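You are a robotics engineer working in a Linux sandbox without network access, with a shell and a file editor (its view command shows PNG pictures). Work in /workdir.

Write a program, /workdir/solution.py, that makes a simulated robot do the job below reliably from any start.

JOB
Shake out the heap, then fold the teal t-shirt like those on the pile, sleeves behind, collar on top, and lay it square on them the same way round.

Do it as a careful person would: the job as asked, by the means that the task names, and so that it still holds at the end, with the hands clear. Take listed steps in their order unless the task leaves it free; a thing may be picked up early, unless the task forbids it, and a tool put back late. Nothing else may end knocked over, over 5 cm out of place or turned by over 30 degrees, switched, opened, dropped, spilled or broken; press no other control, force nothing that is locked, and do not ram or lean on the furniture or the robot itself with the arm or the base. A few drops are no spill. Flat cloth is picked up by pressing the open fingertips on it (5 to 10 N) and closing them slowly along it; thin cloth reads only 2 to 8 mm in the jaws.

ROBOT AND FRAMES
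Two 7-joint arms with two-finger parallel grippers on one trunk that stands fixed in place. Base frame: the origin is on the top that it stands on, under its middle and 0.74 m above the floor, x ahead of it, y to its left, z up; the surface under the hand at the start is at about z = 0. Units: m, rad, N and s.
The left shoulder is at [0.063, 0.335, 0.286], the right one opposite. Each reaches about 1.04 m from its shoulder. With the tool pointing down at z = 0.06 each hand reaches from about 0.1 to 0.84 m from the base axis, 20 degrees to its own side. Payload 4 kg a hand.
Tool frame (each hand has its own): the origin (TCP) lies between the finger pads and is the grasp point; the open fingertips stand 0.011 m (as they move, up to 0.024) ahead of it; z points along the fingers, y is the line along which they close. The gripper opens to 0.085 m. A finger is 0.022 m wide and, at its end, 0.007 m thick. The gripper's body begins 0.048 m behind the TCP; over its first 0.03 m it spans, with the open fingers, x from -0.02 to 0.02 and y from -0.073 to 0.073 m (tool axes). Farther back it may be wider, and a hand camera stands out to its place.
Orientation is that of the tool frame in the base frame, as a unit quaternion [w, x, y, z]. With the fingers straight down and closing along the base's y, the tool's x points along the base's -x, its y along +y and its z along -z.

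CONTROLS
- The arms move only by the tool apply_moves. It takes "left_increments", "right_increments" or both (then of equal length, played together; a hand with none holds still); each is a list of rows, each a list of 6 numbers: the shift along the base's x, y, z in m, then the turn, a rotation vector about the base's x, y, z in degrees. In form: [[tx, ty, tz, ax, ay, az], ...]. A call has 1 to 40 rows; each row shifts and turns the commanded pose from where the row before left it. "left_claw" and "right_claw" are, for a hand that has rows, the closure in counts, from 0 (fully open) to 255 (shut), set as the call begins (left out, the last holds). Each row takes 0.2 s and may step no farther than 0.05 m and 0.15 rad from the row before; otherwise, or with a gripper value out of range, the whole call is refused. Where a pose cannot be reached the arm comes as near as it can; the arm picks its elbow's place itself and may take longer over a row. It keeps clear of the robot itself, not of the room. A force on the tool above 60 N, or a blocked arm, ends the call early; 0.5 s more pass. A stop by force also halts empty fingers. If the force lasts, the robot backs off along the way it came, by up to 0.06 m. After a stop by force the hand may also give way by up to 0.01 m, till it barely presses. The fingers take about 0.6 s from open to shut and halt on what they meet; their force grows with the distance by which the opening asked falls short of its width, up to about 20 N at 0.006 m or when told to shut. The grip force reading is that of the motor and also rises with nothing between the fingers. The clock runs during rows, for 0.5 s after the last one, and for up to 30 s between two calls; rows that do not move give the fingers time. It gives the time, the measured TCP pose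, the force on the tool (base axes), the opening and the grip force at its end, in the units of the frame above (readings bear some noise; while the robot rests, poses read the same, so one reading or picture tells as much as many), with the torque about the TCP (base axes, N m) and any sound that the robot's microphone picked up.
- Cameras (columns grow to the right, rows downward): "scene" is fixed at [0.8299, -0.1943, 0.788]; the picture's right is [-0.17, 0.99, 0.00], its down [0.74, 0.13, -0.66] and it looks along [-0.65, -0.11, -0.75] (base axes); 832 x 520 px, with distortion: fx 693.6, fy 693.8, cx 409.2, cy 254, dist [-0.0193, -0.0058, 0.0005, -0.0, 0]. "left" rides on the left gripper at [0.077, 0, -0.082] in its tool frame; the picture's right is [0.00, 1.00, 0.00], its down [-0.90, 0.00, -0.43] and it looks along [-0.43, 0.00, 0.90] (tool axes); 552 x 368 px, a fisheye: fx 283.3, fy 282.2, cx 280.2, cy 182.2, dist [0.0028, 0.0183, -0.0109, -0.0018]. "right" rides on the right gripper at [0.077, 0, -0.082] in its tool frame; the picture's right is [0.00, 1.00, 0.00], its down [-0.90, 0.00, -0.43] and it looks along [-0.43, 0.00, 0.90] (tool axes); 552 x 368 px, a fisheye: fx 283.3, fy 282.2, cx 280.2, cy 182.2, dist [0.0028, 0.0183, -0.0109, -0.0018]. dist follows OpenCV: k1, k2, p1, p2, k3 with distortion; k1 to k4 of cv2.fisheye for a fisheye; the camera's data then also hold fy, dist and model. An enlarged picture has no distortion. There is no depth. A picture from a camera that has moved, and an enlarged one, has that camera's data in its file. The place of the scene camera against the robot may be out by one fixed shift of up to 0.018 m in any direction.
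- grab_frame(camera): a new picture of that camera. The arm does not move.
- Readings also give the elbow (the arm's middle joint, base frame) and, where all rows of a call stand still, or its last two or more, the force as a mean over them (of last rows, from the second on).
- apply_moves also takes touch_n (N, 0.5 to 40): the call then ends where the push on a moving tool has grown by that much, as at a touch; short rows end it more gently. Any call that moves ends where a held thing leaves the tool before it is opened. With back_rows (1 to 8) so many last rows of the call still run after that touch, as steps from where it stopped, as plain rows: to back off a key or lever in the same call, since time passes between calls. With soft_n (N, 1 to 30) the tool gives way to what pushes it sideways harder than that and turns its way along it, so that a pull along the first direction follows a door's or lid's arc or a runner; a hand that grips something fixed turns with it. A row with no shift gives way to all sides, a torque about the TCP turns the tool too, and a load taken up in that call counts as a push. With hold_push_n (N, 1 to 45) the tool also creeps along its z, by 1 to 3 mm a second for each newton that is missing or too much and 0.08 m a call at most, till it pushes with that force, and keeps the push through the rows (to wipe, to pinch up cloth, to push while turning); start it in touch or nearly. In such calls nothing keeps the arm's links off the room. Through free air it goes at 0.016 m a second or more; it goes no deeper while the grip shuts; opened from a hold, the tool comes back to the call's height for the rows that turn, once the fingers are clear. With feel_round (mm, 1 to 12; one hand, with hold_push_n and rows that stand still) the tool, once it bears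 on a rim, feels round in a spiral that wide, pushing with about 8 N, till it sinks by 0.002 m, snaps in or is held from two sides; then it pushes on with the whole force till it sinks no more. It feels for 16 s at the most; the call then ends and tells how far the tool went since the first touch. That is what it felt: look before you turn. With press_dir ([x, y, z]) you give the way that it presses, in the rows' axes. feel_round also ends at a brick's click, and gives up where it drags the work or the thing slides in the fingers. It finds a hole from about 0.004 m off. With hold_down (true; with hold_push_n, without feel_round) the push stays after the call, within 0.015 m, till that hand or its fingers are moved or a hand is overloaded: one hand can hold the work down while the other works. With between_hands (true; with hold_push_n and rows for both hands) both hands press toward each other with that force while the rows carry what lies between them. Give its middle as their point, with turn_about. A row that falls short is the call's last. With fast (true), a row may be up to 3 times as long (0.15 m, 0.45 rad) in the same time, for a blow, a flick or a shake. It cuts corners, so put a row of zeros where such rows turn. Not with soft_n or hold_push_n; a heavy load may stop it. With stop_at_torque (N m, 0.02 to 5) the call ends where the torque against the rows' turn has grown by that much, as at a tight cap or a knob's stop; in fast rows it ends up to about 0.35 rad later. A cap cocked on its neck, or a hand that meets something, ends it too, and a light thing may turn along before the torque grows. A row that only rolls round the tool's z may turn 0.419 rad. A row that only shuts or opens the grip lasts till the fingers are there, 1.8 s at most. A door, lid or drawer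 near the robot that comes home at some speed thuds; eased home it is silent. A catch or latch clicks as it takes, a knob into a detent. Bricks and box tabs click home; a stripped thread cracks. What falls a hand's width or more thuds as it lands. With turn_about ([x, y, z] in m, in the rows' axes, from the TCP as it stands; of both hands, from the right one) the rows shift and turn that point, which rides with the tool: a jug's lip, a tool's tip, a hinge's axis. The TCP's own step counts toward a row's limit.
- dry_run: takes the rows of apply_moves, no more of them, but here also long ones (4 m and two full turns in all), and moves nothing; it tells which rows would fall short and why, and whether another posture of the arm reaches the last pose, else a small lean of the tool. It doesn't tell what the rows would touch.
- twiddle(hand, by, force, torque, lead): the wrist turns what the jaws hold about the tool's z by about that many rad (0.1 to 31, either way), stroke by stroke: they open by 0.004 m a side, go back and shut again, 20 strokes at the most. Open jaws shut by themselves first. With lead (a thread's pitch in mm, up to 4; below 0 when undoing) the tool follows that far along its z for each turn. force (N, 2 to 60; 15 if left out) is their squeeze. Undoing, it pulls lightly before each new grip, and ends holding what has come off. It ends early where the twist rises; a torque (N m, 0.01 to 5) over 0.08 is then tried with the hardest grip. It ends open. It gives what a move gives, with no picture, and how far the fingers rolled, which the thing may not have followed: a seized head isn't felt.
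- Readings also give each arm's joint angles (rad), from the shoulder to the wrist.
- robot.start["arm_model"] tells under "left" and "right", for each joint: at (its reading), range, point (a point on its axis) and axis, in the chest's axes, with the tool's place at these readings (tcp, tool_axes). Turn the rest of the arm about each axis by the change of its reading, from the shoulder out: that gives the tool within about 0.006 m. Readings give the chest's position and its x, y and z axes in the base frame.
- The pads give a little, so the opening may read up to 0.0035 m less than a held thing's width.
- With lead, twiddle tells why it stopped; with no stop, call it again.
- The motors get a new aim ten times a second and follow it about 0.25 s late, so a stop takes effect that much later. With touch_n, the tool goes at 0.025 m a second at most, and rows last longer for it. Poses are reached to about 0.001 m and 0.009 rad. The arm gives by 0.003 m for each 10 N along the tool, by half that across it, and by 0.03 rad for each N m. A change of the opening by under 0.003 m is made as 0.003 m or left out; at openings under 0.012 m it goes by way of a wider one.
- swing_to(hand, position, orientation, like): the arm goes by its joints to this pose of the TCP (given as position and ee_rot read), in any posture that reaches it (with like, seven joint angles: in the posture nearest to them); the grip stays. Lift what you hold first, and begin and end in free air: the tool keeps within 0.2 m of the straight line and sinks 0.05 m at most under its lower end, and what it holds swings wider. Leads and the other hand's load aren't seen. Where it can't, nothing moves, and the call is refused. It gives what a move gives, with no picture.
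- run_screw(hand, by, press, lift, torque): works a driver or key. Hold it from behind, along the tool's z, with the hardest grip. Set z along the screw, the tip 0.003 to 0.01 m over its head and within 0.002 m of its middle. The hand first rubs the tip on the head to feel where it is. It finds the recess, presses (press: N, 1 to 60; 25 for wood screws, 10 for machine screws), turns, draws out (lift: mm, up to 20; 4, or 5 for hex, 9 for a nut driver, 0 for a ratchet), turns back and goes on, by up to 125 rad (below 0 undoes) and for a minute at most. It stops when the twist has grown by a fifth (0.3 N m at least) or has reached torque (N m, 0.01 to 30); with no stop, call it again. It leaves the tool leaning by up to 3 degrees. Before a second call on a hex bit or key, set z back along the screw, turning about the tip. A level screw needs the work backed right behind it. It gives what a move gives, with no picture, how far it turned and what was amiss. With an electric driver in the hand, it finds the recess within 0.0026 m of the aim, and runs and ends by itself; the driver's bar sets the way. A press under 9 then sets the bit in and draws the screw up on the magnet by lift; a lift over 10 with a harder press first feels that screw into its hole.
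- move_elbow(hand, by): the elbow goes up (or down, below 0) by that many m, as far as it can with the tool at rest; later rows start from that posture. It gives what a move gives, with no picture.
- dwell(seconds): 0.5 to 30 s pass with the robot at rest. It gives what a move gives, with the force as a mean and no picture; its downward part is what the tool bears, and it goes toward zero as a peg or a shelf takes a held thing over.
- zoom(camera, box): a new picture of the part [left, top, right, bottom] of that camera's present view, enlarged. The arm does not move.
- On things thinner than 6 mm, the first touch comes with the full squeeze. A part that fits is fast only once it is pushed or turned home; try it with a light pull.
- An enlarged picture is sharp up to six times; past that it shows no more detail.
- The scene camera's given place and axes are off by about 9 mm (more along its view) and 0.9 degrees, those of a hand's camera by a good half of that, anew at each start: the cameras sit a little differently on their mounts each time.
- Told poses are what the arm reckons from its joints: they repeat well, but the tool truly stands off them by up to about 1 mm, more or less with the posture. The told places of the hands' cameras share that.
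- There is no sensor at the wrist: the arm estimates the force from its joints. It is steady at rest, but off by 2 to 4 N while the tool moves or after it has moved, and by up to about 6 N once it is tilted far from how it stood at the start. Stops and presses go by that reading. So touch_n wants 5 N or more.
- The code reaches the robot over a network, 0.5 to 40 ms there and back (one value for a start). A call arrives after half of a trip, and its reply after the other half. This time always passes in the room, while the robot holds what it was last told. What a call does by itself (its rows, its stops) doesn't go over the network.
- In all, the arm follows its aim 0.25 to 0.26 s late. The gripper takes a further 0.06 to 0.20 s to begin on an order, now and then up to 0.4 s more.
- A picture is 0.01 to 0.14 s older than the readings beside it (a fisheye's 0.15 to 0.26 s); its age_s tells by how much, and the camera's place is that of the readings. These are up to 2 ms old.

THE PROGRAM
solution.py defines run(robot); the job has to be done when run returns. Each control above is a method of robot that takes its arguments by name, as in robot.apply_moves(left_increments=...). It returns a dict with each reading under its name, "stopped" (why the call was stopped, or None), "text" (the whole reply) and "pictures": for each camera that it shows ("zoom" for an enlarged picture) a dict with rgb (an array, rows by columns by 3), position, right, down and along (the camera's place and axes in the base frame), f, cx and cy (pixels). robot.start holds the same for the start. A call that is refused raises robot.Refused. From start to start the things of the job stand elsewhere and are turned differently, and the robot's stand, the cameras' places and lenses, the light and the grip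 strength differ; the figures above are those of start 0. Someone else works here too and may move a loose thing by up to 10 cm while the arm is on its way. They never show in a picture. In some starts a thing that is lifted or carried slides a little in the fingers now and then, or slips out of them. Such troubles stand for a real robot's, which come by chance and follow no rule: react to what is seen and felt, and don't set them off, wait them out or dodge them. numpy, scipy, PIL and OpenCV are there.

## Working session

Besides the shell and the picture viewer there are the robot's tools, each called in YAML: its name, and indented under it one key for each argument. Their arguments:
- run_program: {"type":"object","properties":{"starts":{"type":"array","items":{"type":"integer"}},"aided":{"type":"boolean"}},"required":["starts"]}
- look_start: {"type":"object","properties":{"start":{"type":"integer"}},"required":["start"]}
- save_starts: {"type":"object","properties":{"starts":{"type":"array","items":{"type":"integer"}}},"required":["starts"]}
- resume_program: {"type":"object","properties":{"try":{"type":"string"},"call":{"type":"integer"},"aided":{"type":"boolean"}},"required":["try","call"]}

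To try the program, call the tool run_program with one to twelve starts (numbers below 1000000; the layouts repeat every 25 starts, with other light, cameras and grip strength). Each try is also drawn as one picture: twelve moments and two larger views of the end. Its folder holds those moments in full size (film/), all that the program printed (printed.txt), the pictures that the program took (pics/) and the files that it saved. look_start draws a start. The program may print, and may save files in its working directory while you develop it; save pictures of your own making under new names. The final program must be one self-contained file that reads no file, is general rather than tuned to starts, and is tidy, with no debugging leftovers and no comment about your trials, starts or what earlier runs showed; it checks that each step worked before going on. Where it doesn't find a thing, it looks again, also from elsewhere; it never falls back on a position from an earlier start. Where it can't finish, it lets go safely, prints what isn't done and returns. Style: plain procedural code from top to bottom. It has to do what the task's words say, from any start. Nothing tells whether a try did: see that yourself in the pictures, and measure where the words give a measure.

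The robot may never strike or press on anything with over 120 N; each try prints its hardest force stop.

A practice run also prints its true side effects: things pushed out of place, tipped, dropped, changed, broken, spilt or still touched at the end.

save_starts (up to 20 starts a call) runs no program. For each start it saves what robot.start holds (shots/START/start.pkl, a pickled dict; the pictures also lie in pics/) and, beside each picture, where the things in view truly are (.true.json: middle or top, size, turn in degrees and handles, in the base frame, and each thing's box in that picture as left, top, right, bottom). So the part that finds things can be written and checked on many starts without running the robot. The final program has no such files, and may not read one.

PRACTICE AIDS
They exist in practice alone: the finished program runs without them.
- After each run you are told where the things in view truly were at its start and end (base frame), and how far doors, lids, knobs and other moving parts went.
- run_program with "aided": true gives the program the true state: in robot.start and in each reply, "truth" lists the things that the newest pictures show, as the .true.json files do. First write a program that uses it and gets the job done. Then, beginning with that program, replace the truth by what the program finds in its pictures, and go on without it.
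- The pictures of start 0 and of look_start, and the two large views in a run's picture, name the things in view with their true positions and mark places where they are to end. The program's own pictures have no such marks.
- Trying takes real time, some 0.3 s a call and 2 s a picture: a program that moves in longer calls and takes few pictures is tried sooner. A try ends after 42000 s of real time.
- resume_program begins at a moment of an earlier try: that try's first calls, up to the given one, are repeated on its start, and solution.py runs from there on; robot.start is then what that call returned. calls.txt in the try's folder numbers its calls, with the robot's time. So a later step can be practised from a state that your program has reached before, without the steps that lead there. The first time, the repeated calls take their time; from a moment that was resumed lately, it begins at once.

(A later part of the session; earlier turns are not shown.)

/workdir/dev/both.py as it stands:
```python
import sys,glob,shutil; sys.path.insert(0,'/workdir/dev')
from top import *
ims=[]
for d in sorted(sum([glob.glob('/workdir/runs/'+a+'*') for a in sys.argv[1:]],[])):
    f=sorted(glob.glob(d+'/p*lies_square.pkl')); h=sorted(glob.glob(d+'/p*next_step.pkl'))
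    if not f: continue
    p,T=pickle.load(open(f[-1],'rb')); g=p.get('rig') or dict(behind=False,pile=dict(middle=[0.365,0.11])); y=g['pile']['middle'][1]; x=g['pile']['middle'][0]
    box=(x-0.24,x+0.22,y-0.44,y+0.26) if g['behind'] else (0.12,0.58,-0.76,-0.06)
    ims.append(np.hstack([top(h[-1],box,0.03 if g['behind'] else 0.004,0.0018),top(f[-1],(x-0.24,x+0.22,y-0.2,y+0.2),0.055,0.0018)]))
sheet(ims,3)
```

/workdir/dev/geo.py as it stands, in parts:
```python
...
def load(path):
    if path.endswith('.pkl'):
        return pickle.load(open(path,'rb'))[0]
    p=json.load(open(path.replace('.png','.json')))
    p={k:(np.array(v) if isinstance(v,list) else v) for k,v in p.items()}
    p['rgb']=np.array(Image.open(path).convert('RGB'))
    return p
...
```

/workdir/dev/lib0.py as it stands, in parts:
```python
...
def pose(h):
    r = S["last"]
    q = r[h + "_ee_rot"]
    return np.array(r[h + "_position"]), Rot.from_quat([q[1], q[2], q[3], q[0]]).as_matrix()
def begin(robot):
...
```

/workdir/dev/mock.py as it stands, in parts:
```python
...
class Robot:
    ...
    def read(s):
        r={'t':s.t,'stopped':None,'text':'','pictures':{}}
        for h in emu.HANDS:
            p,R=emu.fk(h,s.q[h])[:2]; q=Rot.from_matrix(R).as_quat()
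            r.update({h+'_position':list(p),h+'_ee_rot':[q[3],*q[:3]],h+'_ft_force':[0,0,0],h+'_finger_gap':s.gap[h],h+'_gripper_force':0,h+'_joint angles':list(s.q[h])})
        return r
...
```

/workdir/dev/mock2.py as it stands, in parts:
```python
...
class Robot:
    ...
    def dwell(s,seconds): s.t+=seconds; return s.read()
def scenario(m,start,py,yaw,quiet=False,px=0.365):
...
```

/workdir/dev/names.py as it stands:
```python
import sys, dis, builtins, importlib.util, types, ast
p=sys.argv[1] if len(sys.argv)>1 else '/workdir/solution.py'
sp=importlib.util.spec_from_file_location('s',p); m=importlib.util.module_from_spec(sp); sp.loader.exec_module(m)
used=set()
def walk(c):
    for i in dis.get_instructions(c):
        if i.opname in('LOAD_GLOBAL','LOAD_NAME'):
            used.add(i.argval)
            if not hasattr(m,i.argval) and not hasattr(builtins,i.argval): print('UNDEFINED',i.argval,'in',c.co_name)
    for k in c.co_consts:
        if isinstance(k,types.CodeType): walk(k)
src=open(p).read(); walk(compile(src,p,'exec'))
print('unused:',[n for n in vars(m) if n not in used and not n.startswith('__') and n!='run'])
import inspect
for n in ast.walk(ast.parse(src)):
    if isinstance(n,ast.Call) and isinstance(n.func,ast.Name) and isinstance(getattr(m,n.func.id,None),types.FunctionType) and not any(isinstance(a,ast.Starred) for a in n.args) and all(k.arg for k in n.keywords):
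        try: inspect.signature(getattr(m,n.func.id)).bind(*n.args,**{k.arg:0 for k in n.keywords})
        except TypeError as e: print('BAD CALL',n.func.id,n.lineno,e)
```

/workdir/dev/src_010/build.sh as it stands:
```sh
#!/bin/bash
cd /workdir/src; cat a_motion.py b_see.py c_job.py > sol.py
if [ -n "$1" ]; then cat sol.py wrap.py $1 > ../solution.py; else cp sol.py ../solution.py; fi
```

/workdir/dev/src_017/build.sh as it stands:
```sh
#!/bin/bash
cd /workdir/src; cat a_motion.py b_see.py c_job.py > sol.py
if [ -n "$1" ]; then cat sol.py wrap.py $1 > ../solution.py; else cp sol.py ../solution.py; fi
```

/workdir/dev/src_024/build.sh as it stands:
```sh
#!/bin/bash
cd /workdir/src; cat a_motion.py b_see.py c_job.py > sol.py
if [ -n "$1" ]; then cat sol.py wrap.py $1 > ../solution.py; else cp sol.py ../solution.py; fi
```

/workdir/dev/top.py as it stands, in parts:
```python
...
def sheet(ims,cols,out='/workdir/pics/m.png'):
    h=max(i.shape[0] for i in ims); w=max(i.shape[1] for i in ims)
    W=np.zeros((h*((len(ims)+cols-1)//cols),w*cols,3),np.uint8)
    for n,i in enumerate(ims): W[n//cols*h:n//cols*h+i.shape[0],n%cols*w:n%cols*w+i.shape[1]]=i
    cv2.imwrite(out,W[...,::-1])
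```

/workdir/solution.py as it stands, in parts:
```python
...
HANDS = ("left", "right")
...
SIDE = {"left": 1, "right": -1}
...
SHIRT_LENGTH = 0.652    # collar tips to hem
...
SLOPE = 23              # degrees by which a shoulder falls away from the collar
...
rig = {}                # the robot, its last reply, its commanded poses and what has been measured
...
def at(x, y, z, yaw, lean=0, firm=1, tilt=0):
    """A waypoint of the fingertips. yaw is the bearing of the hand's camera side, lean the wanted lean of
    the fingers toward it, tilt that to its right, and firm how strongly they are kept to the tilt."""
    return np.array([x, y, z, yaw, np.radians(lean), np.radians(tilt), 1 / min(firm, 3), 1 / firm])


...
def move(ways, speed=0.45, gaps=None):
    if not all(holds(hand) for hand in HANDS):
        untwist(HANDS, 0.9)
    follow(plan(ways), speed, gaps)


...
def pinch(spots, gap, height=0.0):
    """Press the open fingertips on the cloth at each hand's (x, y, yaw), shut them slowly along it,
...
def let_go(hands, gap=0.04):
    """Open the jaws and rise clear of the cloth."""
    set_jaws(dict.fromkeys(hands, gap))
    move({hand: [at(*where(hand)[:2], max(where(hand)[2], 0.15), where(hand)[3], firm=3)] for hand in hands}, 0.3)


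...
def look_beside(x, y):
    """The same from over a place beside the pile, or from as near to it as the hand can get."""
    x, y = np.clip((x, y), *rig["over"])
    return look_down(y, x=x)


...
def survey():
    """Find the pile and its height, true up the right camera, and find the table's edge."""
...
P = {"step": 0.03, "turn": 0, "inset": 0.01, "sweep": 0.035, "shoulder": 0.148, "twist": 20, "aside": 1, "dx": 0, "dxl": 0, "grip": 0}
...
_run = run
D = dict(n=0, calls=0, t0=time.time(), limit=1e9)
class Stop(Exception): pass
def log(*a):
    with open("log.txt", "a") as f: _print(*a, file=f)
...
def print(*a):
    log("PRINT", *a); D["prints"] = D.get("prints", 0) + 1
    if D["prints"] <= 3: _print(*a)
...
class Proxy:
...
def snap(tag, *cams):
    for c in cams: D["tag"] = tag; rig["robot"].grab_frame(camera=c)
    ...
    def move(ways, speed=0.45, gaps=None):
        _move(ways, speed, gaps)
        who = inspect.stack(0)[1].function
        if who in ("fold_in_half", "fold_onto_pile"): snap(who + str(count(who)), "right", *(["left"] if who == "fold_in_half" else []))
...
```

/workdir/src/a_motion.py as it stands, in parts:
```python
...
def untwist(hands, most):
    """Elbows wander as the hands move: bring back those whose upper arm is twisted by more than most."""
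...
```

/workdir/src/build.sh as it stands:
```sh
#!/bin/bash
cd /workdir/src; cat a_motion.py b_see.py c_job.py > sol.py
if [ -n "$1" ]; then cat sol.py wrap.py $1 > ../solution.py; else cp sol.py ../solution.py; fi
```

```bash
cd /workdir/src; cat > x5.py <<'E'
def experiment(robot):
    global fold_in_half, find_shoulders, find_half_fold, lies_square, set_jaws
    D["limit"] = 290
    starts = [800, 801, 804, 805, 807, 808, 809, 810, 811, 812, 813, 814]
    n = starts.index(D["start"]) if D["start"] in starts else 0
    _sh, _hf, _sq, _jaws = find_shoulders, find_half_fold, lies_square, set_jaws
    def watch(tag, count):
        for i in range(count):
            rig["reply"] = rig["robot"].dwell(seconds=0.5); log("T", tag, i, rig["reply"]["t"]); snap(f"{tag}", "scene")
    V = [{}, {"yaw": 20}, {"tilt": -25}, {"end": -0.02}, {"all": -0.02}]
    def fold_in_half(shoulders, length):
        pile = rig["pile"]
        span = np.clip(np.linalg.norm(np.subtract(shoulders["left"], shoulders["right"])[:2]), 0.38, 0.42)
        middle, fold = np.clip(pile["near"] - 0.33, -0.47, -0.39), rig["edge"] - 0.028
        upper, lower = length - 0.059, SHIRT_LENGTH - length
        def hanging(*path):
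            return {h: [at(x, middle + SIDE[h] * (span + v.get("all", 0)) / 2 + aside, z, -90, SIDE[h] * SLOPE, 3, -25) for x, aside, z in path] for h in HANDS}
        def lying(*path):
            return {h: [at(x, middle + SIDE[h] * (span + v.get("all", 0) + v.get("end", 0)) / 2, z + 0.004 * ("tilt" in v), -90 - SIDE[h] * (SLOPE + v.get("yaw", 0)), firm=min(firm, 3) if "tilt" in v else firm, tilt=v.get("tilt", 0)) for x, z, firm in path] for h in HANDS}
        pinch(shoulders, 0.04)
        x0 = fold - lower - 0.04
        for c in range(5):
            k = (n + c) % 5; v = V[k]; a = [0, 0.015][n % 2]
            ways = hanging((0.3, a, 0.6), (x0, a, 0.64))
            move({h: [at(*s[:2], 0.2, s[2]) if c == 0 else hanging((0.33, 0, 0.25))[h][0]] + ways[h] for h, s in shoulders.items()}, 0.3)
            if c == 0 and n % 3 == 0:
                watch("free", 14)
            else:
                move(hanging((x0, a, [0.6, 0.6, 0.585][n % 3])), 0.1)
                rig["robot"].dwell(seconds=1.0)
                move(hanging((x0, a, 0.63)), 0.05)
                if c == 0: watch("brushed", 4)
            move(hanging((fold - lower + 0.12, a * 0.66, 0.53), (fold + 0.03, 0, upper + 0.03)), 0.2)
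            move(lying((fold - upper + 0.06, 0.06, 3), (fold - upper - 0.006, 0.006, 30)), 0.2)
            snap(f"c{c}v{k}", "scene")
        _jaws(dict.fromkeys(HANDS, 0.035))
        move(lying((fold - upper - 0.015, 0.018, 30), (fold - upper - 0.006 - P["sweep"], 0.02, 3)), 0.08)
        let_go(HANDS, 0.035)
    def set_jaws(gaps):
        if inspect.stack(0)[1].function == "fold_onto_pile" and gaps["left"] == 0: watch("side", [12, 3][n // 6])
        else: _jaws(gaps)
    def find_shoulders(*a):
        r = _sh(*a)
        if r is None: raise Stop()
        return r
    def find_half_fold(*a):
        r = _hf(*a)
        if not r: raise Stop()
        P["slack"] = 0.06
        return dict(r, skew=0)
    def lies_square(): _sq(); return True
    _run(robot)
E
./build.sh x5.py; cd ../dev; python names.py
cat > mockx.py <<'E'
"""run a dev build's overridden fold_in_half through the kinematic mock"""
import sys; sys.path.insert(0,'/workdir/dev')
from mock2 import *
m=load('/workdir/solution.py'); m.log=lambda *a:None; m.snap=lambda *a:None; m.D['start']=int(sys.argv[4]); real=m._run; m._run=lambda r:None; m.experiment(None); m.run=real
start,py,yaw=int(sys.argv[1]),float(sys.argv[2]),float(sys.argv[3]); r=scenario(m,start,py,yaw,len(sys.argv)>5)
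m.survey(); m.look_beside(0.43,-0.39); t=r.t
m.fold_in_half({'right':(0.2,-0.085,-12),'left':(0.5,-0.35,-70)} if r.turned else {'left':(0.23,-0.145,-20),'right':(0.5,-0.44,-76)},0.357)
print(r.t-t); print(*r.bad,sep='\n')
E
python mockx.py 0 0.1 2 801 | tail -42 | cut -c1-200
```

```text
unused: []
  1 t=  7.8 face_the_wor swing d0.07 off0.00 gap 0.40 wall 0.26 lamp 0.46 mast 0.242 0.242 lim j6 0.45 j6 0.55 [0.44 0.44 0.324] 0 [-0.3 0.2 0.  1.6 -0.  1.4 0. ] [0.392 -0.533 0.364] 0 [-0.1 0.2 0.6 
  2 t= 14.7 face_the_wor swing d0.04 off0.00 gap 0.51 wall 0.26 lamp 0.46 mast 0.242 0.242 lim j6 0.68 j6 0.38 [0.44 0.44 0.324] 0 [-0.3 0.2 0.  1.6 -0.  1.4 0. ] [0.4  -0.2  0.424] 0 [0.4 0.1 0.  1.4
  3 t= 16.2 look_down    r 5 gap 0.19 wall 0.26 lamp 0.46 mast 0.242 0.235 lim j6 0.68 j6 0.28 [0.44 0.44 0.324] 0 [-0.3 0.2 0.  1.6 -0.  1.4 0. ] [0.351 0.1  0.444] 10 [1.  0.5 -0.2 0.8 0.3 1.8 -1.1]
  4 t= 17.3 survey       r 3 gap 0.19 wall 0.26 lamp 0.46 mast 0.242 0.242 lim j6 0.68 j6 0.49 [0.44 0.44 0.324] 0 [-0.3 0.2 0.  1.6 -0.  1.4 0. ] [0.41 0.086 0.184] 2 [0.8 0.7 -0.1 1.3 0.1 1.2 -1.5]
  5 t= 19.2 survey       r 7 gap 0.26 wall 0.25 lamp 0.46 mast 0.242 0.217 lim j6 0.68 j4 0.10 [0.44 0.44 0.324] 0 [-0.3 0.2 0.  1.6 -0.  1.4 0. ] [0.298 -0.05  0.22 ] 35 [0.2 -0. -0.5 2.4 -1.  0.3 1.
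  6 t= 21.1 survey       r 7 gap 0.23 wall 0.26 lamp 0.46 mast 0.242 0.232 lim j6 0.68 j6 0.17 [0.44 0.44 0.324] 0 [-0.3 0.2 0.  1.6 -0.  1.4 0. ] [0.391 0.097 0.403] 18 [0.6 0.7 -0.5 0.7 0.  1.9 1.6]
  7 t= 23.4 look_down    r 9 gap 0.24 wall 0.18 lamp 0.42 mast 0.242 0.201 lim j6 0.67 j6 0.27 [0.38 0.1  0.324] 0 [0.3 0.2 -0.4 1.6 0.1 1.4 0.1] [0.35 -0.32  0.483] 13 [-0.2 -0.2 -0.2 1.5 -0.  1.6 0.
  8 t= 24.3 look_down    r 2 gap 0.31 wall 0.23 lamp 0.44 mast 0.242 0.226 lim j6 0.67 j6 0.31 [0.38 0.1  0.324] 0 [0.3 0.2 -0.4 1.6 0.1 1.4 0.1] [0.427 -0.39  0.484] 7 [-0.2 0.1 -0.1 1.2 -0.  1.7 0.2
  9 t= 26.0 pinch        r 6 gap 0.11 wall 0.26 lamp 0.46 mast 0.206 0.242 lim j6 0.72 j6 0.41 [0.23 -0.145 0.154] 0 [1.  0.6 -0.4 1.5 0.3 1. -1.1] [0.5  -0.44  0.154] 1 [-0.1 0.5 0.1 1.7 -0.1 0.9 -1.
 10 t= 27.8 untwist      swing d0.00 off0.00 gap 0.11 wall 0.26 lamp 0.53 mast 0.204 0.242 lim j4 1.00 j4 0.80 [0.23 -0.145 0.154] 0 [1.2 0.6 0.  1.5 -0.  1. -0.9] [0.5  -0.44  0.154] 1 [-0.1 0.5 0.1 
 11 t= 28.9 pinch        r 3 gap 0.11 wall 0.26 lamp 0.54 mast 0.178 0.242 lim j4 0.89 j4 0.70 [0.23 -0.145 0.036] 0 [1.2 0.8 0.  1.6 -0.  0.7 -0.9] [0.5  -0.44  0.036] 0 [-0.2 0.7 0.1 1.8 -0.1 0.6 -1
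 12 t= 29.8 pinch        r 2 gap 0.12 wall 0.26 lamp 0.58 mast 0.178 0.242 lim j4 0.89 j4 0.70 [0.23 -0.145 0.021] 0 [1.2 0.8 0.  1.6 -0.  0.7 -0.9] [0.5  -0.44  0.021] 0 [-0.2 0.7 0.1 1.8 -0.1 0.6 -1
 17 t= 33.5 pinch        r 2 gap 0.11 wall 0.26 lamp 0.56 mast 0.179 0.242 lim j4 0.90 j4 0.71 [0.23 -0.145 0.073] 0 [1.2 0.7 0.  1.6 -0.  0.8 -0.9] [0.5  -0.44  0.073] 0 [-0.2 0.6 0.1 1.8 -0.1 0.7 -1
 18 t= 36.6 fold_in_half r13 gap 0.10 wall 0.18 lamp 0.25 mast 0.111 0.152 lim j6 0.25 j6 0.15 [0.205 -0.163 0.66 ] 35 [1.3 0.3 -0.2 0.5 0.3 1.8 0.2] [0.201 -0.567 0.66 ] 34 [-0.8 -0.3 0.4 1. -0.2 1.8
 19 t= 37.5 fold_in_half r 2 gap 0.12 wall 0.19 lamp 0.27 mast 0.111 0.154 lim j6 0.30 j6 0.21 [0.206 -0.164 0.62 ] 32 [1.3 0.3 -0.2 0.6 0.3 1.7 0.2] [0.201 -0.57  0.621] 31 [-0.8 -0.2 0.4 1.1 -0.3 1.
 20 t= 39.6 fold_in_half r 3 gap 0.12 wall 0.19 lamp 0.26 mast 0.112 0.154 lim j6 0.23 j6 0.20 [0.205 -0.164 0.65 ] 33 [1.3 0.3 -0.2 0.5 0.3 1.8 0.2] [0.201 -0.568 0.65 ] 33 [-0.8 -0.3 0.4 1. -0.2 1.8
 21 t= 44.7 fold_in_half r13 gap 0.14 wall 0.20 lamp 0.27 mast 0.121 0.165 lim j6 0.29 j6 0.10 [0.567 -0.181 0.348] 34 [0.7 0.6 -0.1 1.1 0.1 0.9 0.7] [0.567 -0.599 0.348] 34 [-0.6 0.6 0.4 1.1 -0.8 1.5
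 22 t= 47.8 fold_in_half r13 gap 0.08 wall 0.26 lamp 0.54 mast 0.202 0.241 lim j4 1.07 j4 0.26 [0.243 -0.19  0.03 ] 1 [1.1 0.9 -0.3 1.5 0.3 0.8 0.9] [0.243 -0.59  0.03 ] 1 [-0.8 0.6 0.2 2.3 -0.4 0.3 0
 23 t= 50.9 fold_in_half r13 gap 0.10 wall 0.19 lamp 0.25 mast 0.107 0.151 lim j6 0.26 j6 0.15 [0.205 -0.163 0.66 ] 35 [1.4 0.3 0. 0.5 0.2 1.8 0.3] [0.201 -0.567 0.66 ] 35 [-0.8 -0.3 0.4 1. -0.3 1.8 -
 24 t= 51.8 fold_in_half r 2 gap 0.11 wall 0.19 lamp 0.27 mast 0.108 0.154 lim j6 0.31 j6 0.21 [0.206 -0.164 0.62 ] 32 [1.4 0.3 0. 0.7 0.2 1.7 0.3] [0.201 -0.57  0.621] 31 [-0.8 -0.2 0.4 1.1 -0.3 1.8 
 25 t= 53.9 fold_in_half r 3 gap 0.12 wall 0.19 lamp 0.26 mast 0.108 0.154 lim j6 0.24 j6 0.20 [0.205 -0.164 0.65 ] 33 [1.4 0.3 0. 0.5 0.2 1.8 0.3] [0.201 -0.568 0.65 ] 33 [-0.8 -0.2 0.4 1. -0.3 1.8 -
 26 t= 57.0 fold_in_half r13 gap 0.13 wall 0.20 lamp 0.27 mast 0.116 0.165 lim j6 0.29 j6 0.11 [0.567 -0.181 0.348] 34 [0.8 0.6 0.1 1.1 -0.  0.9 0.8] [0.567 -0.599 0.348] 34 [-0.6 0.6 0.3 1.1 -0.8 1.5
 27 t= 60.1 fold_in_half r13 gap 0.08 wall 0.26 lamp 0.52 mast 0.122 0.241 lim j4 0.71 j4 0.26 [0.236 -0.185 0.032] 21 [1.5 0.8 0.2 1.8 0.3 0.3 0.3] [0.234 -0.594 0.032] 25 [-1.3 0.7 0.2 2.3 -1.  0.6 
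 28 t= 63.2 fold_in_half r13 gap 0.09 wall 0.19 lamp 0.25 mast 0.100 0.151 lim j6 0.26 j6 0.15 [0.205 -0.163 0.66 ] 35 [1.5 0.3 0.3 0.5 0. 1.8 0.3] [0.201 -0.567 0.66 ] 35 [-0.9 -0.3 0.3 1. -0.3 1.8 -
 29 t= 64.1 fold_in_half r 2 gap 0.11 wall 0.19 lamp 0.27 mast 0.101 0.154 lim j6 0.31 j6 0.20 [0.206 -0.164 0.62 ] 32 [1.6 0.3 0.3 0.7 0. 1.7 0.3] [0.201 -0.57  0.621] 31 [-0.9 -0.2 0.4 1.1 -0.3 1.8 
 30 t= 66.2 fold_in_half r 3 gap 0.11 wall 0.19 lamp 0.26 mast 0.101 0.154 lim j6 0.24 j6 0.20 [0.205 -0.164 0.65 ] 33 [1.5 0.3 0.3 0.5 0. 1.8 0.3] [0.201 -0.568 0.65 ] 33 [-0.9 -0.2 0.3 1. -0.3 1.8 -
 31 t= 69.3 fold_in_half r13 gap 0.13 wall 0.20 lamp 0.27 mast 0.110 0.165 lim j6 0.30 j6 0.11 [0.567 -0.181 0.348] 34 [1.  0.6 0.3 1.1 -0.2 0.9 0.9] [0.567 -0.599 0.348] 34 [-0.7 0.6 0.3 1.1 -0.7 1.5
 32 t= 72.4 fold_in_half r13 gap 0.09 wall 0.26 lamp 0.54 mast 0.165 0.241 lim j4 1.08 j4 0.23 [0.243 -0.2  0.03 ] 1 [1.3 0.9 0.2 1.4 -0.2 0.8 0.9] [0.243 -0.58  0.03 ] 1 [-0.8 0.6 0.2 2.3 -0.4 0.3 0.
 33 t= 75.5 fold_in_half r13 gap 0.10 wall 0.20 lamp 0.25 mast 0.096 0.147 lim j6 0.28 j6 0.15 [0.205 -0.173 0.659] 36 [1.6 0.3 0.6 0.5 -0.1 1.8 0.4] [0.201 -0.557 0.66 ] 34 [-1. -0.3 0.3 1. -0.3 1.9 
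 34 t= 76.4 fold_in_half r 2 gap 0.10 wall 0.20 lamp 0.27 mast 0.095 0.149 lim j6 0.30 j6 0.19 [0.206 -0.174 0.62 ] 31 [1.7 0.3 0.6 0.6 -0.1 1.7 0.4] [0.201 -0.559 0.621] 30 [-1. -0.2 0.3 1.1 -0.3 1.8
 35 t= 78.5 fold_in_half r 3 gap 0.10 wall 0.20 lamp 0.26 mast 0.096 0.148 lim j6 0.26 j6 0.19 [0.205 -0.173 0.65 ] 34 [1.6 0.3 0.6 0.5 -0.1 1.8 0.4] [0.201 -0.558 0.65 ] 33 [-1. -0.3 0.3 1.1 -0.3 1.9
 36 t= 81.6 fold_in_half r13 gap 0.11 wall 0.21 lamp 0.27 mast 0.104 0.160 lim j6 0.31 j6 0.12 [0.567 -0.191 0.348] 34 [1.1 0.6 0.5 1.1 -0.4 0.9 1. ] [0.567 -0.589 0.348] 34 [-0.7 0.6 0.2 1.1 -0.7 1.5
 37 t= 84.7 fold_in_half r13 gap 0.09 wall 0.26 lamp 0.54 mast 0.145 0.241 lim j4 1.05 j4 0.24 [0.243 -0.2  0.03 ] 1 [1.4 0.9 0.3 1.4 -0.3 0.8 1. ] [0.243 -0.58  0.03 ] 1 [-0.8 0.6 0.2 2.3 -0.3 0.3 0.
 38 t= 87.8 fold_in_half r13 gap 0.09 wall 0.22 lamp 0.25 mast 0.090 0.155 lim j6 0.25 j6 0.14 [0.205 -0.163 0.66 ] 35 [1.7 0.3 0.8 0.5 -0.2 1.8 0.4] [0.201 -0.567 0.66 ] 35 [-1.1 -0.2 0.2 1. -0.4 1.9
 39 t= 88.7 fold_in_half r 2 gap 0.09 wall 0.22 lamp 0.27 mast 0.089 0.158 lim j6 0.30 j6 0.17 [0.206 -0.164 0.62 ] 32 [1.8 0.3 0.8 0.7 -0.2 1.7 0.4] [0.201 -0.57  0.621] 31 [-1.1 -0.2 0.3 1.1 -0.4 1.
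 40 t= 90.8 fold_in_half r 3 gap 0.09 wall 0.22 lamp 0.26 mast 0.090 0.157 lim j6 0.23 j6 0.17 [0.205 -0.164 0.65 ] 33 [1.7 0.3 0.8 0.5 -0.3 1.8 0.4] [0.201 -0.568 0.65 ] 33 [-1.1 -0.2 0.2 1. -0.4 1.9
 41 t= 93.9 fold_in_half r13 gap 0.11 wall 0.22 lamp 0.27 mast 0.099 0.168 lim j6 0.29 j6 0.13 [0.567 -0.181 0.348] 34 [1.1 0.6 0.7 1.1 -0.5 0.9 1.1] [0.567 -0.599 0.348] 34 [-0.8 0.6 0.  1.1 -0.6 1.5
 42 t= 97.0 fold_in_half r13 gap 0.10 wall 0.26 lamp 0.54 mast 0.123 0.241 lim j4 1.05 j4 0.26 [0.243 -0.19  0.03 ] 1 [1.5 0.9 0.5 1.5 -0.5 0.9 1.1] [0.243 -0.59  0.03 ] 1 [-0.9 0.6 0.1 2.3 -0.2 0.3 -
 44 t= 98.8 fold_in_half r 3 gap 0.07 wall 0.26 lamp 0.57 mast 0.104 0.241 lim j4 1.02 j4 0.20 [0.208 -0.19  0.044] 0 [1.6 0.9 0.5 1.5 -0.5 0.9 1. ] [0.208 -0.59  0.044] 0 [-1.  0.5 0.1 2.3 -0.1 0.3 0
 46 t=100.6 let_go       r 3 gap 0.06 wall 0.26 lamp 0.48 mast 0.107 0.241 lim j6 0.87 j4 0.24 [0.208 -0.19  0.174] 0 [1.6 0.7 0.6 1.4 -0.4 1.2 1. ] [0.208 -0.59  0.174] 0 [-0.9 0.2 0.2 2.2 -0.  0.8 -
76.37118175993608
```

```bash
cd /workdir/src; python - <<'E'
s=open('x5.py').read()
s=s.replace("            if c == 0 and n % 3 == 0:","            if c: untwist(HANDS, 0.5)\n            if c == 0 and n % 3 == 0:")
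open('x5.py','w').write(s)
E
./build.sh x5.py; cd ../dev; python names.py; python mockx.py 0 0.1 2 800 q
```

```text
unused: []
80.87169691568845
```

run_program:
  starts: [800,801,804,805,807,808,809,810,811,812,813,814]
  aided: true

```text
start 800: the program ran to its end; ended at 288 s after 185 calls; force stops 0; side effects: none; picture: runs/026_start800/film.png
truly, at the start (base frame, m): teal t-shirt middle [0.36, -0.294, 0.041], its own corners (two of the hem, then the upper outer ends) [[0.347, -0.199, 0.009], [0.382, -0.302, 0.001], [0.253, -0.208, 0.008], [0.424, -0.218, 0.001]], the middle of its top edge [0.325, -0.4, 0.004], 12% lying open; folded teal t-shirt middle [0.367, 0.128, 0.029], turned 93.0 degrees; folded teal t-shirt middle [0.352, 0.12, 0.009], turned 90.0 degrees
truly, at the end (base frame, m): teal t-shirt middle [0.37, 0.121, 0.051], its own corners (two of the hem, then the upper outer ends) [[0.237, 0.117, 0.041], [0.201, 0.198, 0.048], [0.341, 0.083, 0.048], [0.329, 0.17, 0.04]], the middle of its top edge [0.195, 0.116, 0.048], 28% lying open; folded teal t-shirt middle [0.367, 0.128, 0.029], turned 93.0 degrees
The shirt lies folded on the pile.

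start 801: the program ran to its end; ended at 283 s after 167 calls; force stops 0; side effects: none; picture: runs/026_start801/film.png
truly, at the start (base frame, m): teal t-shirt middle [0.36, -0.294, 0.041], its own corners (two of the hem, then the upper outer ends) [[0.347, -0.199, 0.009], [0.382, -0.302, 0.001], [0.253, -0.208, 0.008], [0.424, -0.218, 0.001]], the middle of its top edge [0.325, -0.4, 0.004], 12% lying open; folded teal t-shirt middle [0.361, 0.111, 0.029], turned 91.0 degrees; folded teal t-shirt middle [0.344, 0.106, 0.009], turned 88.0 degrees
truly, at the end (base frame, m): teal t-shirt middle [0.368, 0.108, 0.05], its own corners (two of the hem, then the upper outer ends) [[0.219, 0.099, 0.046], [0.203, 0.162, 0.049], [0.339, 0.064, 0.048], [0.335, 0.137, 0.04]], the middle of its top edge [0.193, 0.1, 0.057], 28% lying open; folded teal t-shirt middle [0.361, 0.111, 0.029], turned 91.0 degrees
The shirt lies folded on the pile.

start 804: the program ran to its end; ended at 289 s after 169 calls; force stops 0; side effects: none; picture: runs/026_start804/film.png
truly, at the start (base frame, m): teal t-shirt middle [0.36, -0.294, 0.041], its own corners (two of the hem, then the upper outer ends) [[0.347, -0.199, 0.009], [0.382, -0.302, 0.001], [0.253, -0.208, 0.008], [0.424, -0.218, 0.001]], the middle of its top edge [0.325, -0.4, 0.004], 12% lying open; folded teal t-shirt middle [0.366, 0.117, 0.029], turned 91.0 degrees; folded teal t-shirt middle [0.349, 0.112, 0.009], turned 89.0 degrees
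truly, at the end (base frame, m): teal t-shirt middle [0.379, 0.114, 0.05], its own corners (two of the hem, then the upper outer ends) [[0.265, 0.123, 0.047], [0.244, 0.187, 0.047], [0.339, 0.073, 0.055], [0.32, 0.168, 0.04]], the middle of its top edge [0.192, 0.115, 0.041], 29% lying open; folded teal t-shirt middle [0.366, 0.117, 0.029], turned 91.0 degrees
The shirt lies folded on the pile.

start 805: the program ran to its end; ended at 285 s after 185 calls; force stops 0; side effects: none; picture: runs/026_start805/film.png
truly, at the start (base frame, m): teal t-shirt middle [0.36, -0.294, 0.041], its own corners (two of the hem, then the upper outer ends) [[0.347, -0.199, 0.009], [0.382, -0.302, 0.001], [0.253, -0.208, 0.008], [0.424, -0.218, 0.001]], the middle of its top edge [0.325, -0.4, 0.004], 12% lying open; folded teal t-shirt middle [0.37, 0.116, 0.029], turned 91.0 degrees; folded teal t-shirt middle [0.353, 0.112, 0.009], turned 88.0 degrees
truly, at the end (base frame, m): teal t-shirt middle [0.383, 0.113, 0.051], its own corners (two of the hem, then the upper outer ends) [[0.246, 0.095, 0.041], [0.244, 0.163, 0.047], [0.331, 0.077, 0.049], [0.347, 0.149, 0.04]], the middle of its top edge [0.198, 0.109, 0.041], 29% lying open; folded teal t-shirt middle [0.37, 0.116, 0.029], turned 91.0 degrees
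The shirt lies folded on the pile.

start 807: the program ran to its end; ended at 289 s after 170 calls; force stops 0; side effects: none; picture: runs/026_start807/film.png
truly, at the start (base frame, m): teal t-shirt middle [0.36, -0.294, 0.041], its own corners (two of the hem, then the upper outer ends) [[0.347, -0.199, 0.009], [0.382, -0.302, 0.001], [0.253, -0.208, 0.008], [0.424, -0.218, 0.001]], the middle of its top edge [0.325, -0.4, 0.004], 12% lying open; folded teal t-shirt middle [0.364, 0.131, 0.029], turned 92.0 degrees; folded teal t-shirt middle [0.347, 0.126, 0.009], turned 89.0 degrees
truly, at the end (base frame, m): teal t-shirt middle [0.374, 0.127, 0.053], its own corners (two of the hem, then the upper outer ends) [[0.246, 0.13, 0.041], [0.229, 0.195, 0.048], [0.335, 0.112, 0.058], [0.322, 0.162, 0.04]], the middle of its top edge [0.196, 0.135, 0.046], 27% lying open; folded teal t-shirt middle [0.364, 0.131, 0.029], turned 92.0 degrees
The shirt lies folded on the pile.

start 808: the program ran to its end; ended at 281 s after 167 calls; force stops 0; side effects: none; picture: runs/026_start808/film.png
truly, at the start (base frame, m): teal t-shirt middle [0.36, -0.294, 0.041], its own corners (two of the hem, then the upper outer ends) [[0.347, -0.199, 0.009], [0.382, -0.302, 0.001], [0.253, -0.208, 0.008], [0.424, -0.218, 0.001]], the middle of its top edge [0.325, -0.4, 0.004], 12% lying open; folded teal t-shirt middle [0.366, 0.119, 0.029], turned 90.0 degrees; folded teal t-shirt middle [0.349, 0.115, 0.009], turned 88.0 degrees
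truly, at the end (base frame, m): teal t-shirt middle [0.371, 0.113, 0.051], its own corners (two of the hem, then the upper outer ends) [[0.228, 0.089, 0.041], [0.233, 0.176, 0.042], [0.323, 0.098, 0.058], [0.326, 0.146, 0.04]], the middle of its top edge [0.197, 0.122, 0.052], 28% lying open; folded teal t-shirt middle [0.366, 0.119, 0.029], turned 90.0 degrees
The shirt lies folded on the pile.

start 809: the program ran to its end; ended at 276 s after 166 calls; force stops 0; side effects: none; picture: runs/026_start809/film.png
truly, at the start (base frame, m): teal t-shirt middle [0.36, -0.294, 0.041], its own corners (two of the hem, then the upper outer ends) [[0.347, -0.199, 0.009], [0.382, -0.302, 0.001], [0.253, -0.208, 0.008], [0.424, -0.218, 0.001]], the middle of its top edge [0.325, -0.4, 0.004], 12% lying open; folded teal t-shirt middle [0.369, 0.116, 0.029], turned 91.0 degrees; folded teal t-shirt middle [0.352, 0.111, 0.009], turned 88.0 degrees
truly, at the end (base frame, m): teal t-shirt middle [0.383, 0.112, 0.051], its own corners (two of the hem, then the upper outer ends) [[0.258, 0.1, 0.042], [0.219, 0.179, 0.044], [0.349, 0.065, 0.048], [0.339, 0.157, 0.04]], the middle of its top edge [0.201, 0.118, 0.041], 29% lying open; folded teal t-shirt middle [0.369, 0.116, 0.029], turned 91.0 degrees
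The shirt lies folded on the pile.

start 810: the program ran to its end; ended at 261 s after 149 calls; force stops 0; side effects: none; picture: runs/026_start810/film.png
truly, at the start (base frame, m): teal t-shirt middle [0.36, -0.294, 0.041], its own corners (two of the hem, then the upper outer ends) [[0.347, -0.199, 0.009], [0.382, -0.302, 0.001], [0.253, -0.208, 0.008], [0.424, -0.218, 0.001]], the middle of its top edge [0.325, -0.4, 0.004], 12% lying open; folded teal t-shirt middle [0.37, 0.115, 0.029], turned 91.0 degrees; folded teal t-shirt middle [0.353, 0.11, 0.009], turned 89.0 degrees
truly, at the end (base frame, m): teal t-shirt middle [0.378, 0.114, 0.051], its own corners (two of the hem, then the upper outer ends) [[0.245, 0.105, 0.043], [0.247, 0.168, 0.047], [0.331, 0.056, 0.049], [0.325, 0.16, 0.04]], the middle of its top edge [0.197, 0.113, 0.043], 28% lying open; folded teal t-shirt middle [0.37, 0.115, 0.029], turned 91.0 degrees
The shirt lies folded on the pile.

start 811: the program ran to its end; ended at 268 s after 150 calls; force stops 0; side effects: none; picture: runs/026_start811/film.png
truly, at the start (base frame, m): teal t-shirt middle [0.36, -0.294, 0.041], its own corners (two of the hem, then the upper outer ends) [[0.347, -0.199, 0.009], [0.382, -0.302, 0.001], [0.253, -0.208, 0.008], [0.424, -0.218, 0.001]], the middle of its top edge [0.325, -0.4, 0.004], 12% lying open; folded teal t-shirt middle [0.365, 0.14, 0.029], turned 94.0 degrees; folded teal t-shirt middle [0.35, 0.131, 0.009], turned 91.0 degrees
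truly, at the end (base frame, m): teal t-shirt middle [0.372, 0.138, 0.05], its own corners (two of the hem, then the upper outer ends) [[0.237, 0.116, 0.047], [0.238, 0.189, 0.047], [0.331, 0.083, 0.055], [0.307, 0.182, 0.04]], the middle of its top edge [0.191, 0.136, 0.041], 28% lying open; folded teal t-shirt middle [0.365, 0.143, 0.029], turned 94.0 degrees; folded teal t-shirt middle [0.35, 0.134, 0.009], turned 91.0 degrees
The shirt lies folded on the pile.

start 812: the program ran to its end; ended at 288 s after 169 calls; force stops 0; side effects: none; picture: runs/026_start812/film.png
truly, at the start (base frame, m): teal t-shirt middle [0.36, -0.294, 0.041], its own corners (two of the hem, then the upper outer ends) [[0.347, -0.199, 0.009], [0.382, -0.302, 0.001], [0.253, -0.208, 0.008], [0.424, -0.218, 0.001]], the middle of its top edge [0.325, -0.4, 0.004], 12% lying open; folded teal t-shirt middle [0.358, 0.091, 0.029], turned 96.0 degrees; folded teal t-shirt middle [0.344, 0.08, 0.009], turned 93.0 degrees
truly, at the end (base frame, m): teal t-shirt middle [0.368, 0.087, 0.051], its own corners (two of the hem, then the upper outer ends) [[0.234, 0.048, 0.046], [0.199, 0.135, 0.051], [0.351, 0.04, 0.048], [0.325, 0.124, 0.041]], the middle of its top edge [0.222, 0.079, 0.063], 27% lying open
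The shirt lies folded on the pile.

start 813: the program ran to its end; ended at 275 s after 151 calls; force stops 0; side effects: none; picture: runs/026_start813/film.png
truly, at the start (base frame, m): teal t-shirt middle [0.36, -0.294, 0.041], its own corners (two of the hem, then the upper outer ends) [[0.347, -0.199, 0.009], [0.382, -0.302, 0.001], [0.253, -0.208, 0.008], [0.424, -0.218, 0.001]], the middle of its top edge [0.325, -0.4, 0.004], 12% lying open; folded teal t-shirt middle [0.362, 0.129, 0.029], turned 87.0 degrees; folded teal t-shirt middle [0.346, 0.129, 0.009], turned 85.0 degrees
truly, at the end (base frame, m): teal t-shirt middle [0.371, 0.122, 0.052], its own corners (two of the hem, then the upper outer ends) [[0.237, 0.123, 0.042], [0.231, 0.198, 0.049], [0.327, 0.107, 0.059], [0.335, 0.155, 0.041]], the middle of its top edge [0.191, 0.129, 0.042], 28% lying open; folded teal t-shirt middle [0.362, 0.129, 0.029], turned 87.0 degrees
The shirt lies folded on the pile.

start 814: the program ran to its end; ended at 276 s after 149 calls; force stops 0; side effects: none; picture: runs/026_start814/film.png
truly, at the start (base frame, m): teal t-shirt middle [0.36, -0.294, 0.041], its own corners (two of the hem, then the upper outer ends) [[0.347, -0.199, 0.009], [0.382, -0.302, 0.001], [0.253, -0.208, 0.008], [0.424, -0.218, 0.001]], the middle of its top edge [0.325, -0.4, 0.004], 12% lying open; folded teal t-shirt middle [0.37, 0.128, 0.029], turned 93.0 degrees; folded teal t-shirt middle [0.354, 0.121, 0.009], turned 90.0 degrees
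truly, at the end (base frame, m): teal t-shirt middle [0.384, 0.128, 0.052], its own corners (two of the hem, then the upper outer ends) [[0.257, 0.112, 0.041], [0.239, 0.197, 0.048], [0.349, 0.09, 0.058], [0.338, 0.16, 0.046]], the middle of its top edge [0.206, 0.123, 0.042], 28% lying open; folded teal t-shirt middle [0.37, 0.128, 0.029], turned 93.0 degrees
The shirt lies folded on the pile.
```

```bash
cd /workdir/dev; cat > sw.py <<'E'
import sys,glob,pickle,re,numpy as np
np.set_printoptions(precision=0,suppress=True,linewidth=200)
def S(f):
    p,T=pickle.load(open(f,'rb')); s=[t for t in T or [] if 'neck' in t]; a=p['rig']['aim']
    return (s[0] if s else None), np.mean([a[h][0]+0.024*a[h][1][:,2] for h in a],0)
mm=lambda v:' '.join('%d'%round(1000*x) for x in np.ravel(v))
runs=sorted(glob.glob('/workdir/runs/'+sys.argv[1]+'*'))
for tag in ('free','brushed','side'):
  for d in runs:
    L=[S(f) for f in sorted(glob.glob(d+f'/p*_{tag}.pkl'))]; L=[l for l in L if l[0]]
    if not L: continue
    if tag=='side': print(d[-3:],tag,'y',mm([s['own_corners'][0][1]-t[1] for s,t in L]),'| x',mm([s['own_corners'][0][0]-t[0] for s,t in L][-3:]),'z',mm(L[-1][0]['own_corners'][0][2]),'neck y',mm([s['neck'][1]-t[1] for s,t in L][-3:]))
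    else:
        c=np.array([np.mean(s['own_corners'][:2],0)-t for s,t in L]); print(d[-3:],tag,'x',mm(c[:,0]),'| y',mm(c[:,1]),'| twist',mm([s['own_corners'][1][0]-s['own_corners'][0][0] for s,t in L]))
for d in runs:
    row={}
    for f in sorted(glob.glob(d+'/p*_c?v?.pkl')):
        s,t=S(f); h=np.array(s['own_corners'][:2]); row[f[-5]]=f"c{f[-7]} hem {mm(h.mean(0)[:2]-t[:2]):8s} tw {mm(h[1,0]-h[0,0]):3s} nk {mm([s['neck'][0]-t[0],s['neck'][2]]):7s}"
    print(d[-3:],'|'.join(row[k] for k in sorted(row)))
E
python sw.py 026; python both.py 026; grep -h -- "-> find_half" ../runs/026*/log.txt | cut -c20-
```

```text
800 free x 29 -7 -9 -4 -5 -5 -5 -5 -5 -5 -5 -5 -5 -5 | y -31 -33 -31 -31 -32 -32 -32 -32 -32 -31 -31 -31 -32 -32 | twist 13 18 7 11 12 12 11 12 12 12 12 12 12 12
805 free x -6 -36 -27 -28 -30 -29 -29 -29 -29 -29 -29 -29 -29 -29 | y -42 -40 -40 -40 -40 -40 -40 -40 -40 -40 -40 -40 -40 -40 | twist -21 -19 -38 -34 -31 -32 -32 -32 -32 -32 -32 -32 -32 -32
809 free x -17 -39 -37 -32 -36 -35 -35 -35 -35 -35 -35 -35 -35 -35 | y -47 -48 -48 -48 -48 -48 -48 -48 -48 -48 -48 -48 -48 -48 | twist -30 -8 -21 -25 -20 -22 -22 -22 -22 -22 -22 -22 -22 -22
812 free x -59 -40 -47 -46 -45 -45 -45 -45 -45 -45 -45 -45 -45 -45 | y -53 -52 -53 -53 -53 -53 -53 -53 -53 -53 -53 -53 -53 -53 | twist 27 28 33 34 33 33 33 33 33 33 33 33 33 33
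801 brushed x -60 -61 -61 -61 | y -14 -14 -14 -14 | twist 44 43 43 43
804 brushed x -40 -40 -40 -40 | y -40 -41 -41 -41 | twist 8 7 7 7
807 brushed x -39 -39 -40 -40 | y -39 -40 -40 -40 | twist -1 -1 -2 -2
808 brushed x -23 -22 -22 -22 | y -48 -48 -48 -48 | twist -27 -28 -28 -28
810 brushed x -27 -27 -27 -27 | y -32 -32 -32 -32 | twist 20 20 20 20
811 brushed x -4 -3 -3 -3 | y -34 -34 -34 -34 | twist 20 21 21 21
813 brushed x -25 -25 -25 -25 | y -51 -51 -51 -51 | twist -32 -32 -32 -32
814 brushed x -28 -29 -29 -29 | y -49 -50 -49 -49 | twist -23 -24 -24 -24
800 side y 0 8 9 8 8 8 8 8 8 8 8 8 | x -146 -146 -146 z 123 neck y -49 -49 -49
801 side y 17 18 16 16 16 16 16 16 16 16 16 16 | x -159 -159 -159 z 126 neck y -45 -45 -45
804 side y 23 26 28 28 28 28 28 28 28 28 28 28 | x -131 -131 -131 z 119 neck y -52 -52 -52
805 side y 21 26 26 25 24 24 24 24 24 24 24 24 | x -147 -147 -147 z 143 neck y -47 -47 -47
807 side y 42 26 21 23 23 23 23 23 23 23 23 23 | x -133 -133 -133 z 128 neck y -41 -41 -41
808 side y 7 11 9 7 7 7 7 7 7 7 7 7 | x -163 -163 -163 z 144 neck y -39 -39 -39
809 side y -4 5 7 | x -135 -133 -133 z 129 neck y -36 -41 -40
810 side y 36 35 35 | x -153 -153 -153 z 137 neck y -46 -48 -48
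811 side y 1 8 11 | x -155 -156 -156 z 140 neck y -66 -64 -63
812 side y -7 -4 -4 | x -148 -149 -149 z 129 neck y -55 -55 -55
813 side y 4 8 9 | x -150 -150 -150 z 121 neck y -28 -29 -29
814 side y -2 0 0 | x -141 -141 -141 z 129 neck y -34 -34 -32
800 c0 hem -40 -33  tw -5  nk -51 34 |c1 hem -40 -37  tw -14 nk -56 36 |c2 hem -34 -33  tw 0   nk -60 22 |c3 hem -40 -32  tw 5   nk -60 6  |c4 hem -47 -43  tw 4   nk -44 7  
801 c4 hem -51 -4   tw 13  nk -44 8  |c0 hem -56 -21  tw 14  nk -53 28 |c1 hem -56 -13  tw 18  nk -43 7  |c2 hem -52 -20  tw 10  nk -30 6  |c3 hem -54 -13  tw 6   nk -32 6  
804 c3 hem -32 -32  tw 19  nk -17 25 |c4 hem -33 -34  tw 13  nk -35 33 |c0 hem -34 -29  tw 3   nk -52 35 |c1 hem -39 -39  tw 4   nk -1 10  |c2 hem -40 -34  tw 14  nk 0 9    
805 c2 hem -34 -19  tw 25  nk -26 37 |c3 hem -30 -21  tw 16  nk -24 34 |c4 hem -27 -17  tw 19  nk -17 30 |c0 hem -37 -19  tw 24  nk 10 19  |c1 hem -43 -17  tw 25  nk -1 18  
807 c1 hem -41 -39  tw 3   nk -23 21 |c2 hem -31 -37  tw -3  nk -45 37 |c3 hem -28 -33  tw 6   nk -55 24 |c4 hem -37 -41  tw 3   nk 2 12   |c0 hem -44 -41  tw -5  nk 14 26  
808 c0 hem -24 -24  tw 26  nk -44 34 |c1 hem -32 -30  tw 21  nk -41 35 |c2 hem -30 -30  tw 28  nk -18 27 |c3 hem -36 -28  tw 31  nk 1 11   |c4 hem -39 -28  tw 33  nk 19 29  
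809 c4 hem -42 -33  tw -14 nk -24 23 |c0 hem -31 -41  tw -16 nk -60 31 |c1 hem -42 -42  tw -19 nk -24 26 |c2 hem -44 -34  tw -9  nk 22 23  |c3 hem -49 -36  tw -14 nk 22 24  
810 c3 hem -43 -14  tw 15  nk -67 16 |c4 hem -41 -17  tw 11  nk -67 27 |c0 hem -42 -17  tw 15  nk -59 27 |c1 hem -43 -16  tw 18  nk -63 20 |c2 hem -50 -17  tw 15  nk -66 4  
811 c2 hem -25 -23  tw 12  nk -65 15 |c3 hem -24 -22  tw 13  nk -66 22 |c4 hem -24 -23  tw 15  nk -66 4  |c0 hem -34 -22  tw 15  nk -67 3  |c1 hem -36 -19  tw 19  nk -64 3  
812 c1 hem -42 -43  tw 12  nk -29 27 |c2 hem -44 -44  tw 9   nk -39 33 |c3 hem -34 -43  tw 2   nk -26 22 |c4 hem -45 -44  tw 2   nk 7 9    |c0 hem -43 -44  tw 7   nk 17 27  
813 c0 hem -32 -26  tw -1  nk -47 31 |c1 hem -29 -32  tw -1  nk -56 35 |c2 hem -33 -32  tw 0   nk -67 16 |c3 hem -39 -32  tw 0   nk -70 2  |c4 hem -45 -35  tw -2  nk -62 6  
814 c4 hem -33 -21  tw 20  nk -63 6  |c0 hem -34 -31  tw 7   nk -61 29 |c1 hem -25 -29  tw 13  nk -59 3  |c2 hem -37 -25  tw 16  nk -57 4  |c3 hem -39 -25  tw 19  nk -58 4  
 {'fold': [0.5198, -0.4162], 'yaw': -3.9786, 'length': 0.3353, 'skew': -0.0801}
 {'fold': [0.5318, -0.3976], 'yaw': -1.2415, 'length': 0.3323, 'skew': 0.0016}
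 {'fold': [0.5089, -0.3982], 'yaw': -1.0471, 'length': 0.3572, 'skew': -0.0175}
 {'fold': [0.5246, -0.3911], 'yaw': 0.8308, 'length': 0.3537, 'skew': 0.0234}
 {'fold': [0.5147, -0.4042], 'yaw': -1.1899, 'length': 0.347, 'skew': -0.0104}
 {'fold': [0.5117, -0.4044], 'yaw': -1.4677, 'length': 0.3472, 'skew': -0.0027}
 {'fold': [0.5198, -0.4074], 'yaw': -1.6376, 'length': 0.3477, 'skew': -0.0528}
 {'fold': [0.5093, -0.386], 'yaw': 1.2032, 'length': 0.3485, 'skew': 0.0218}
 {'fold': [0.5167, -0.3903], 'yaw': 0.5365, 'length': 0.354, 'skew': 0.0281}
 {'fold': [0.5219, -0.4213], 'yaw': -3.9529, 'length': 0.3407, 'skew': -0.0819}
 {'fold': [0.5197, -0.3999], 'yaw': -0.9836, 'length': 0.3502, 'skew': -0.039}
 {'fold': [0.5147, -0.397], 'yaw': -0.7466, 'length': 0.3541, 'skew': -0.0122}
```

```bash
cd /workdir/dev; cp ../pics/m.png ../pics/a.png; cat > crop.py <<'E'
"""crop.py COLS W H x y z half_m pattern...: scene crops around a work point"""
import sys,glob,pickle; sys.path.insert(0,'/workdir/dev')
from top import *
cols,w,h=map(int,sys.argv[1:4]); c=np.array(list(map(float,sys.argv[4:7]))); r=float(sys.argv[7]); ims=[]
for a in sys.argv[8:]:
    for f in sorted(glob.glob('/workdir/runs/'+a+'*.pkl')):
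        p,T=pickle.load(open(f,'rb')); l=np.array([p['right'],p['down'],p['along']])@(c-p['position']); u=l[:2]/l[2]*p['f']+[p['cx'],p['cy']]; s=w/2/(r/l[2]*p['f'])
        im=cv2.warpAffine(np.clip(255*(p['rgb']/255.)**0.65,0,255).astype(np.uint8),np.array([[s,0,w/2-s*u[0]],[0,s,h/2-s*u[1]]]),(w,h),flags=cv2.INTER_CUBIC)
        cv2.putText(im,'/'.join(f.split('/')[-2:])[9:-4],(3,12),0,0.4,(255,0,0)); ims.append(im)
sheet(ims,cols)
E
python crop.py 4 460 190 0.24 -0.39 0.03 0.3 "026*/p*_c?v0" "026*/p*_c?v3"; for d in ../runs/026*; do echo $d $(grep "fold_in_half" $d/log.txt | grep -v "pinch\|swing" | sed -n 2p | grep -o " g[0-9./]*") $(grep -h -- "-> find_shoulders" $d/log.txt | cut -c20-); done
```

```text
../runs/026_start800 g2.7/33 g4.0/4 {'right': [0.5069, -0.4262, -75.3266], 'left': [0.2292, -0.1409, -16.9214]}
../runs/026_start801 g2.9/3 g2.4/22 {'right': [0.5123, -0.4272, -76.1451], 'left': [0.2439, -0.1345, -18.6813]}
../runs/026_start804 g3.6/6 g3.6/8 {'right': [0.5062, -0.4361, -76.5677], 'left': [0.2326, -0.1427, -19.441]}
../runs/026_start805 g4.1/4 g3.6/3 {'right': [0.5025, -0.4447, -76.8532], 'left': [0.2308, -0.1436, -21.8782]}
../runs/026_start807 g3.2/8 g3.2/28 {'right': [0.4912, -0.447, -77.725], 'left': [0.2225, -0.1467, -19.5359]}
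../runs/026_start808 g3.6/7 g3.6/14 {'right': [0.5032, -0.443, -76.1167], 'left': [0.2323, -0.1466, -20.1013]}
../runs/026_start809 g2.8/7 g3.6/8 {'right': [0.4946, -0.4451, -77.6609], 'left': [0.2309, -0.144, -18.7191]}
../runs/026_start810 g2.8/28 g3.5/7 {'right': [0.4997, -0.4323, -74.6545], 'left': [0.2266, -0.1418, -18.0801]}
../runs/026_start811 g3.6/4 g3.9/4 {'right': [0.4987, -0.4354, -76.3862], 'left': [0.2272, -0.1393, -22.525]}
../runs/026_start812 g2.8/4 g3.2/26 {'right': [0.5006, -0.4447, -78.391], 'left': [0.2394, -0.1413, -19.7765]}
../runs/026_start813 g3.2/9 g3.2/33 {'right': [0.5002, -0.4362, -75.9177], 'left': [0.2259, -0.1425, -17.7396]}
../runs/026_start814 g4.4/3 g4.0/4 {'right': [0.5082, -0.4336, -76.1649], 'left': [0.2335, -0.1391, -17.3639]}
```

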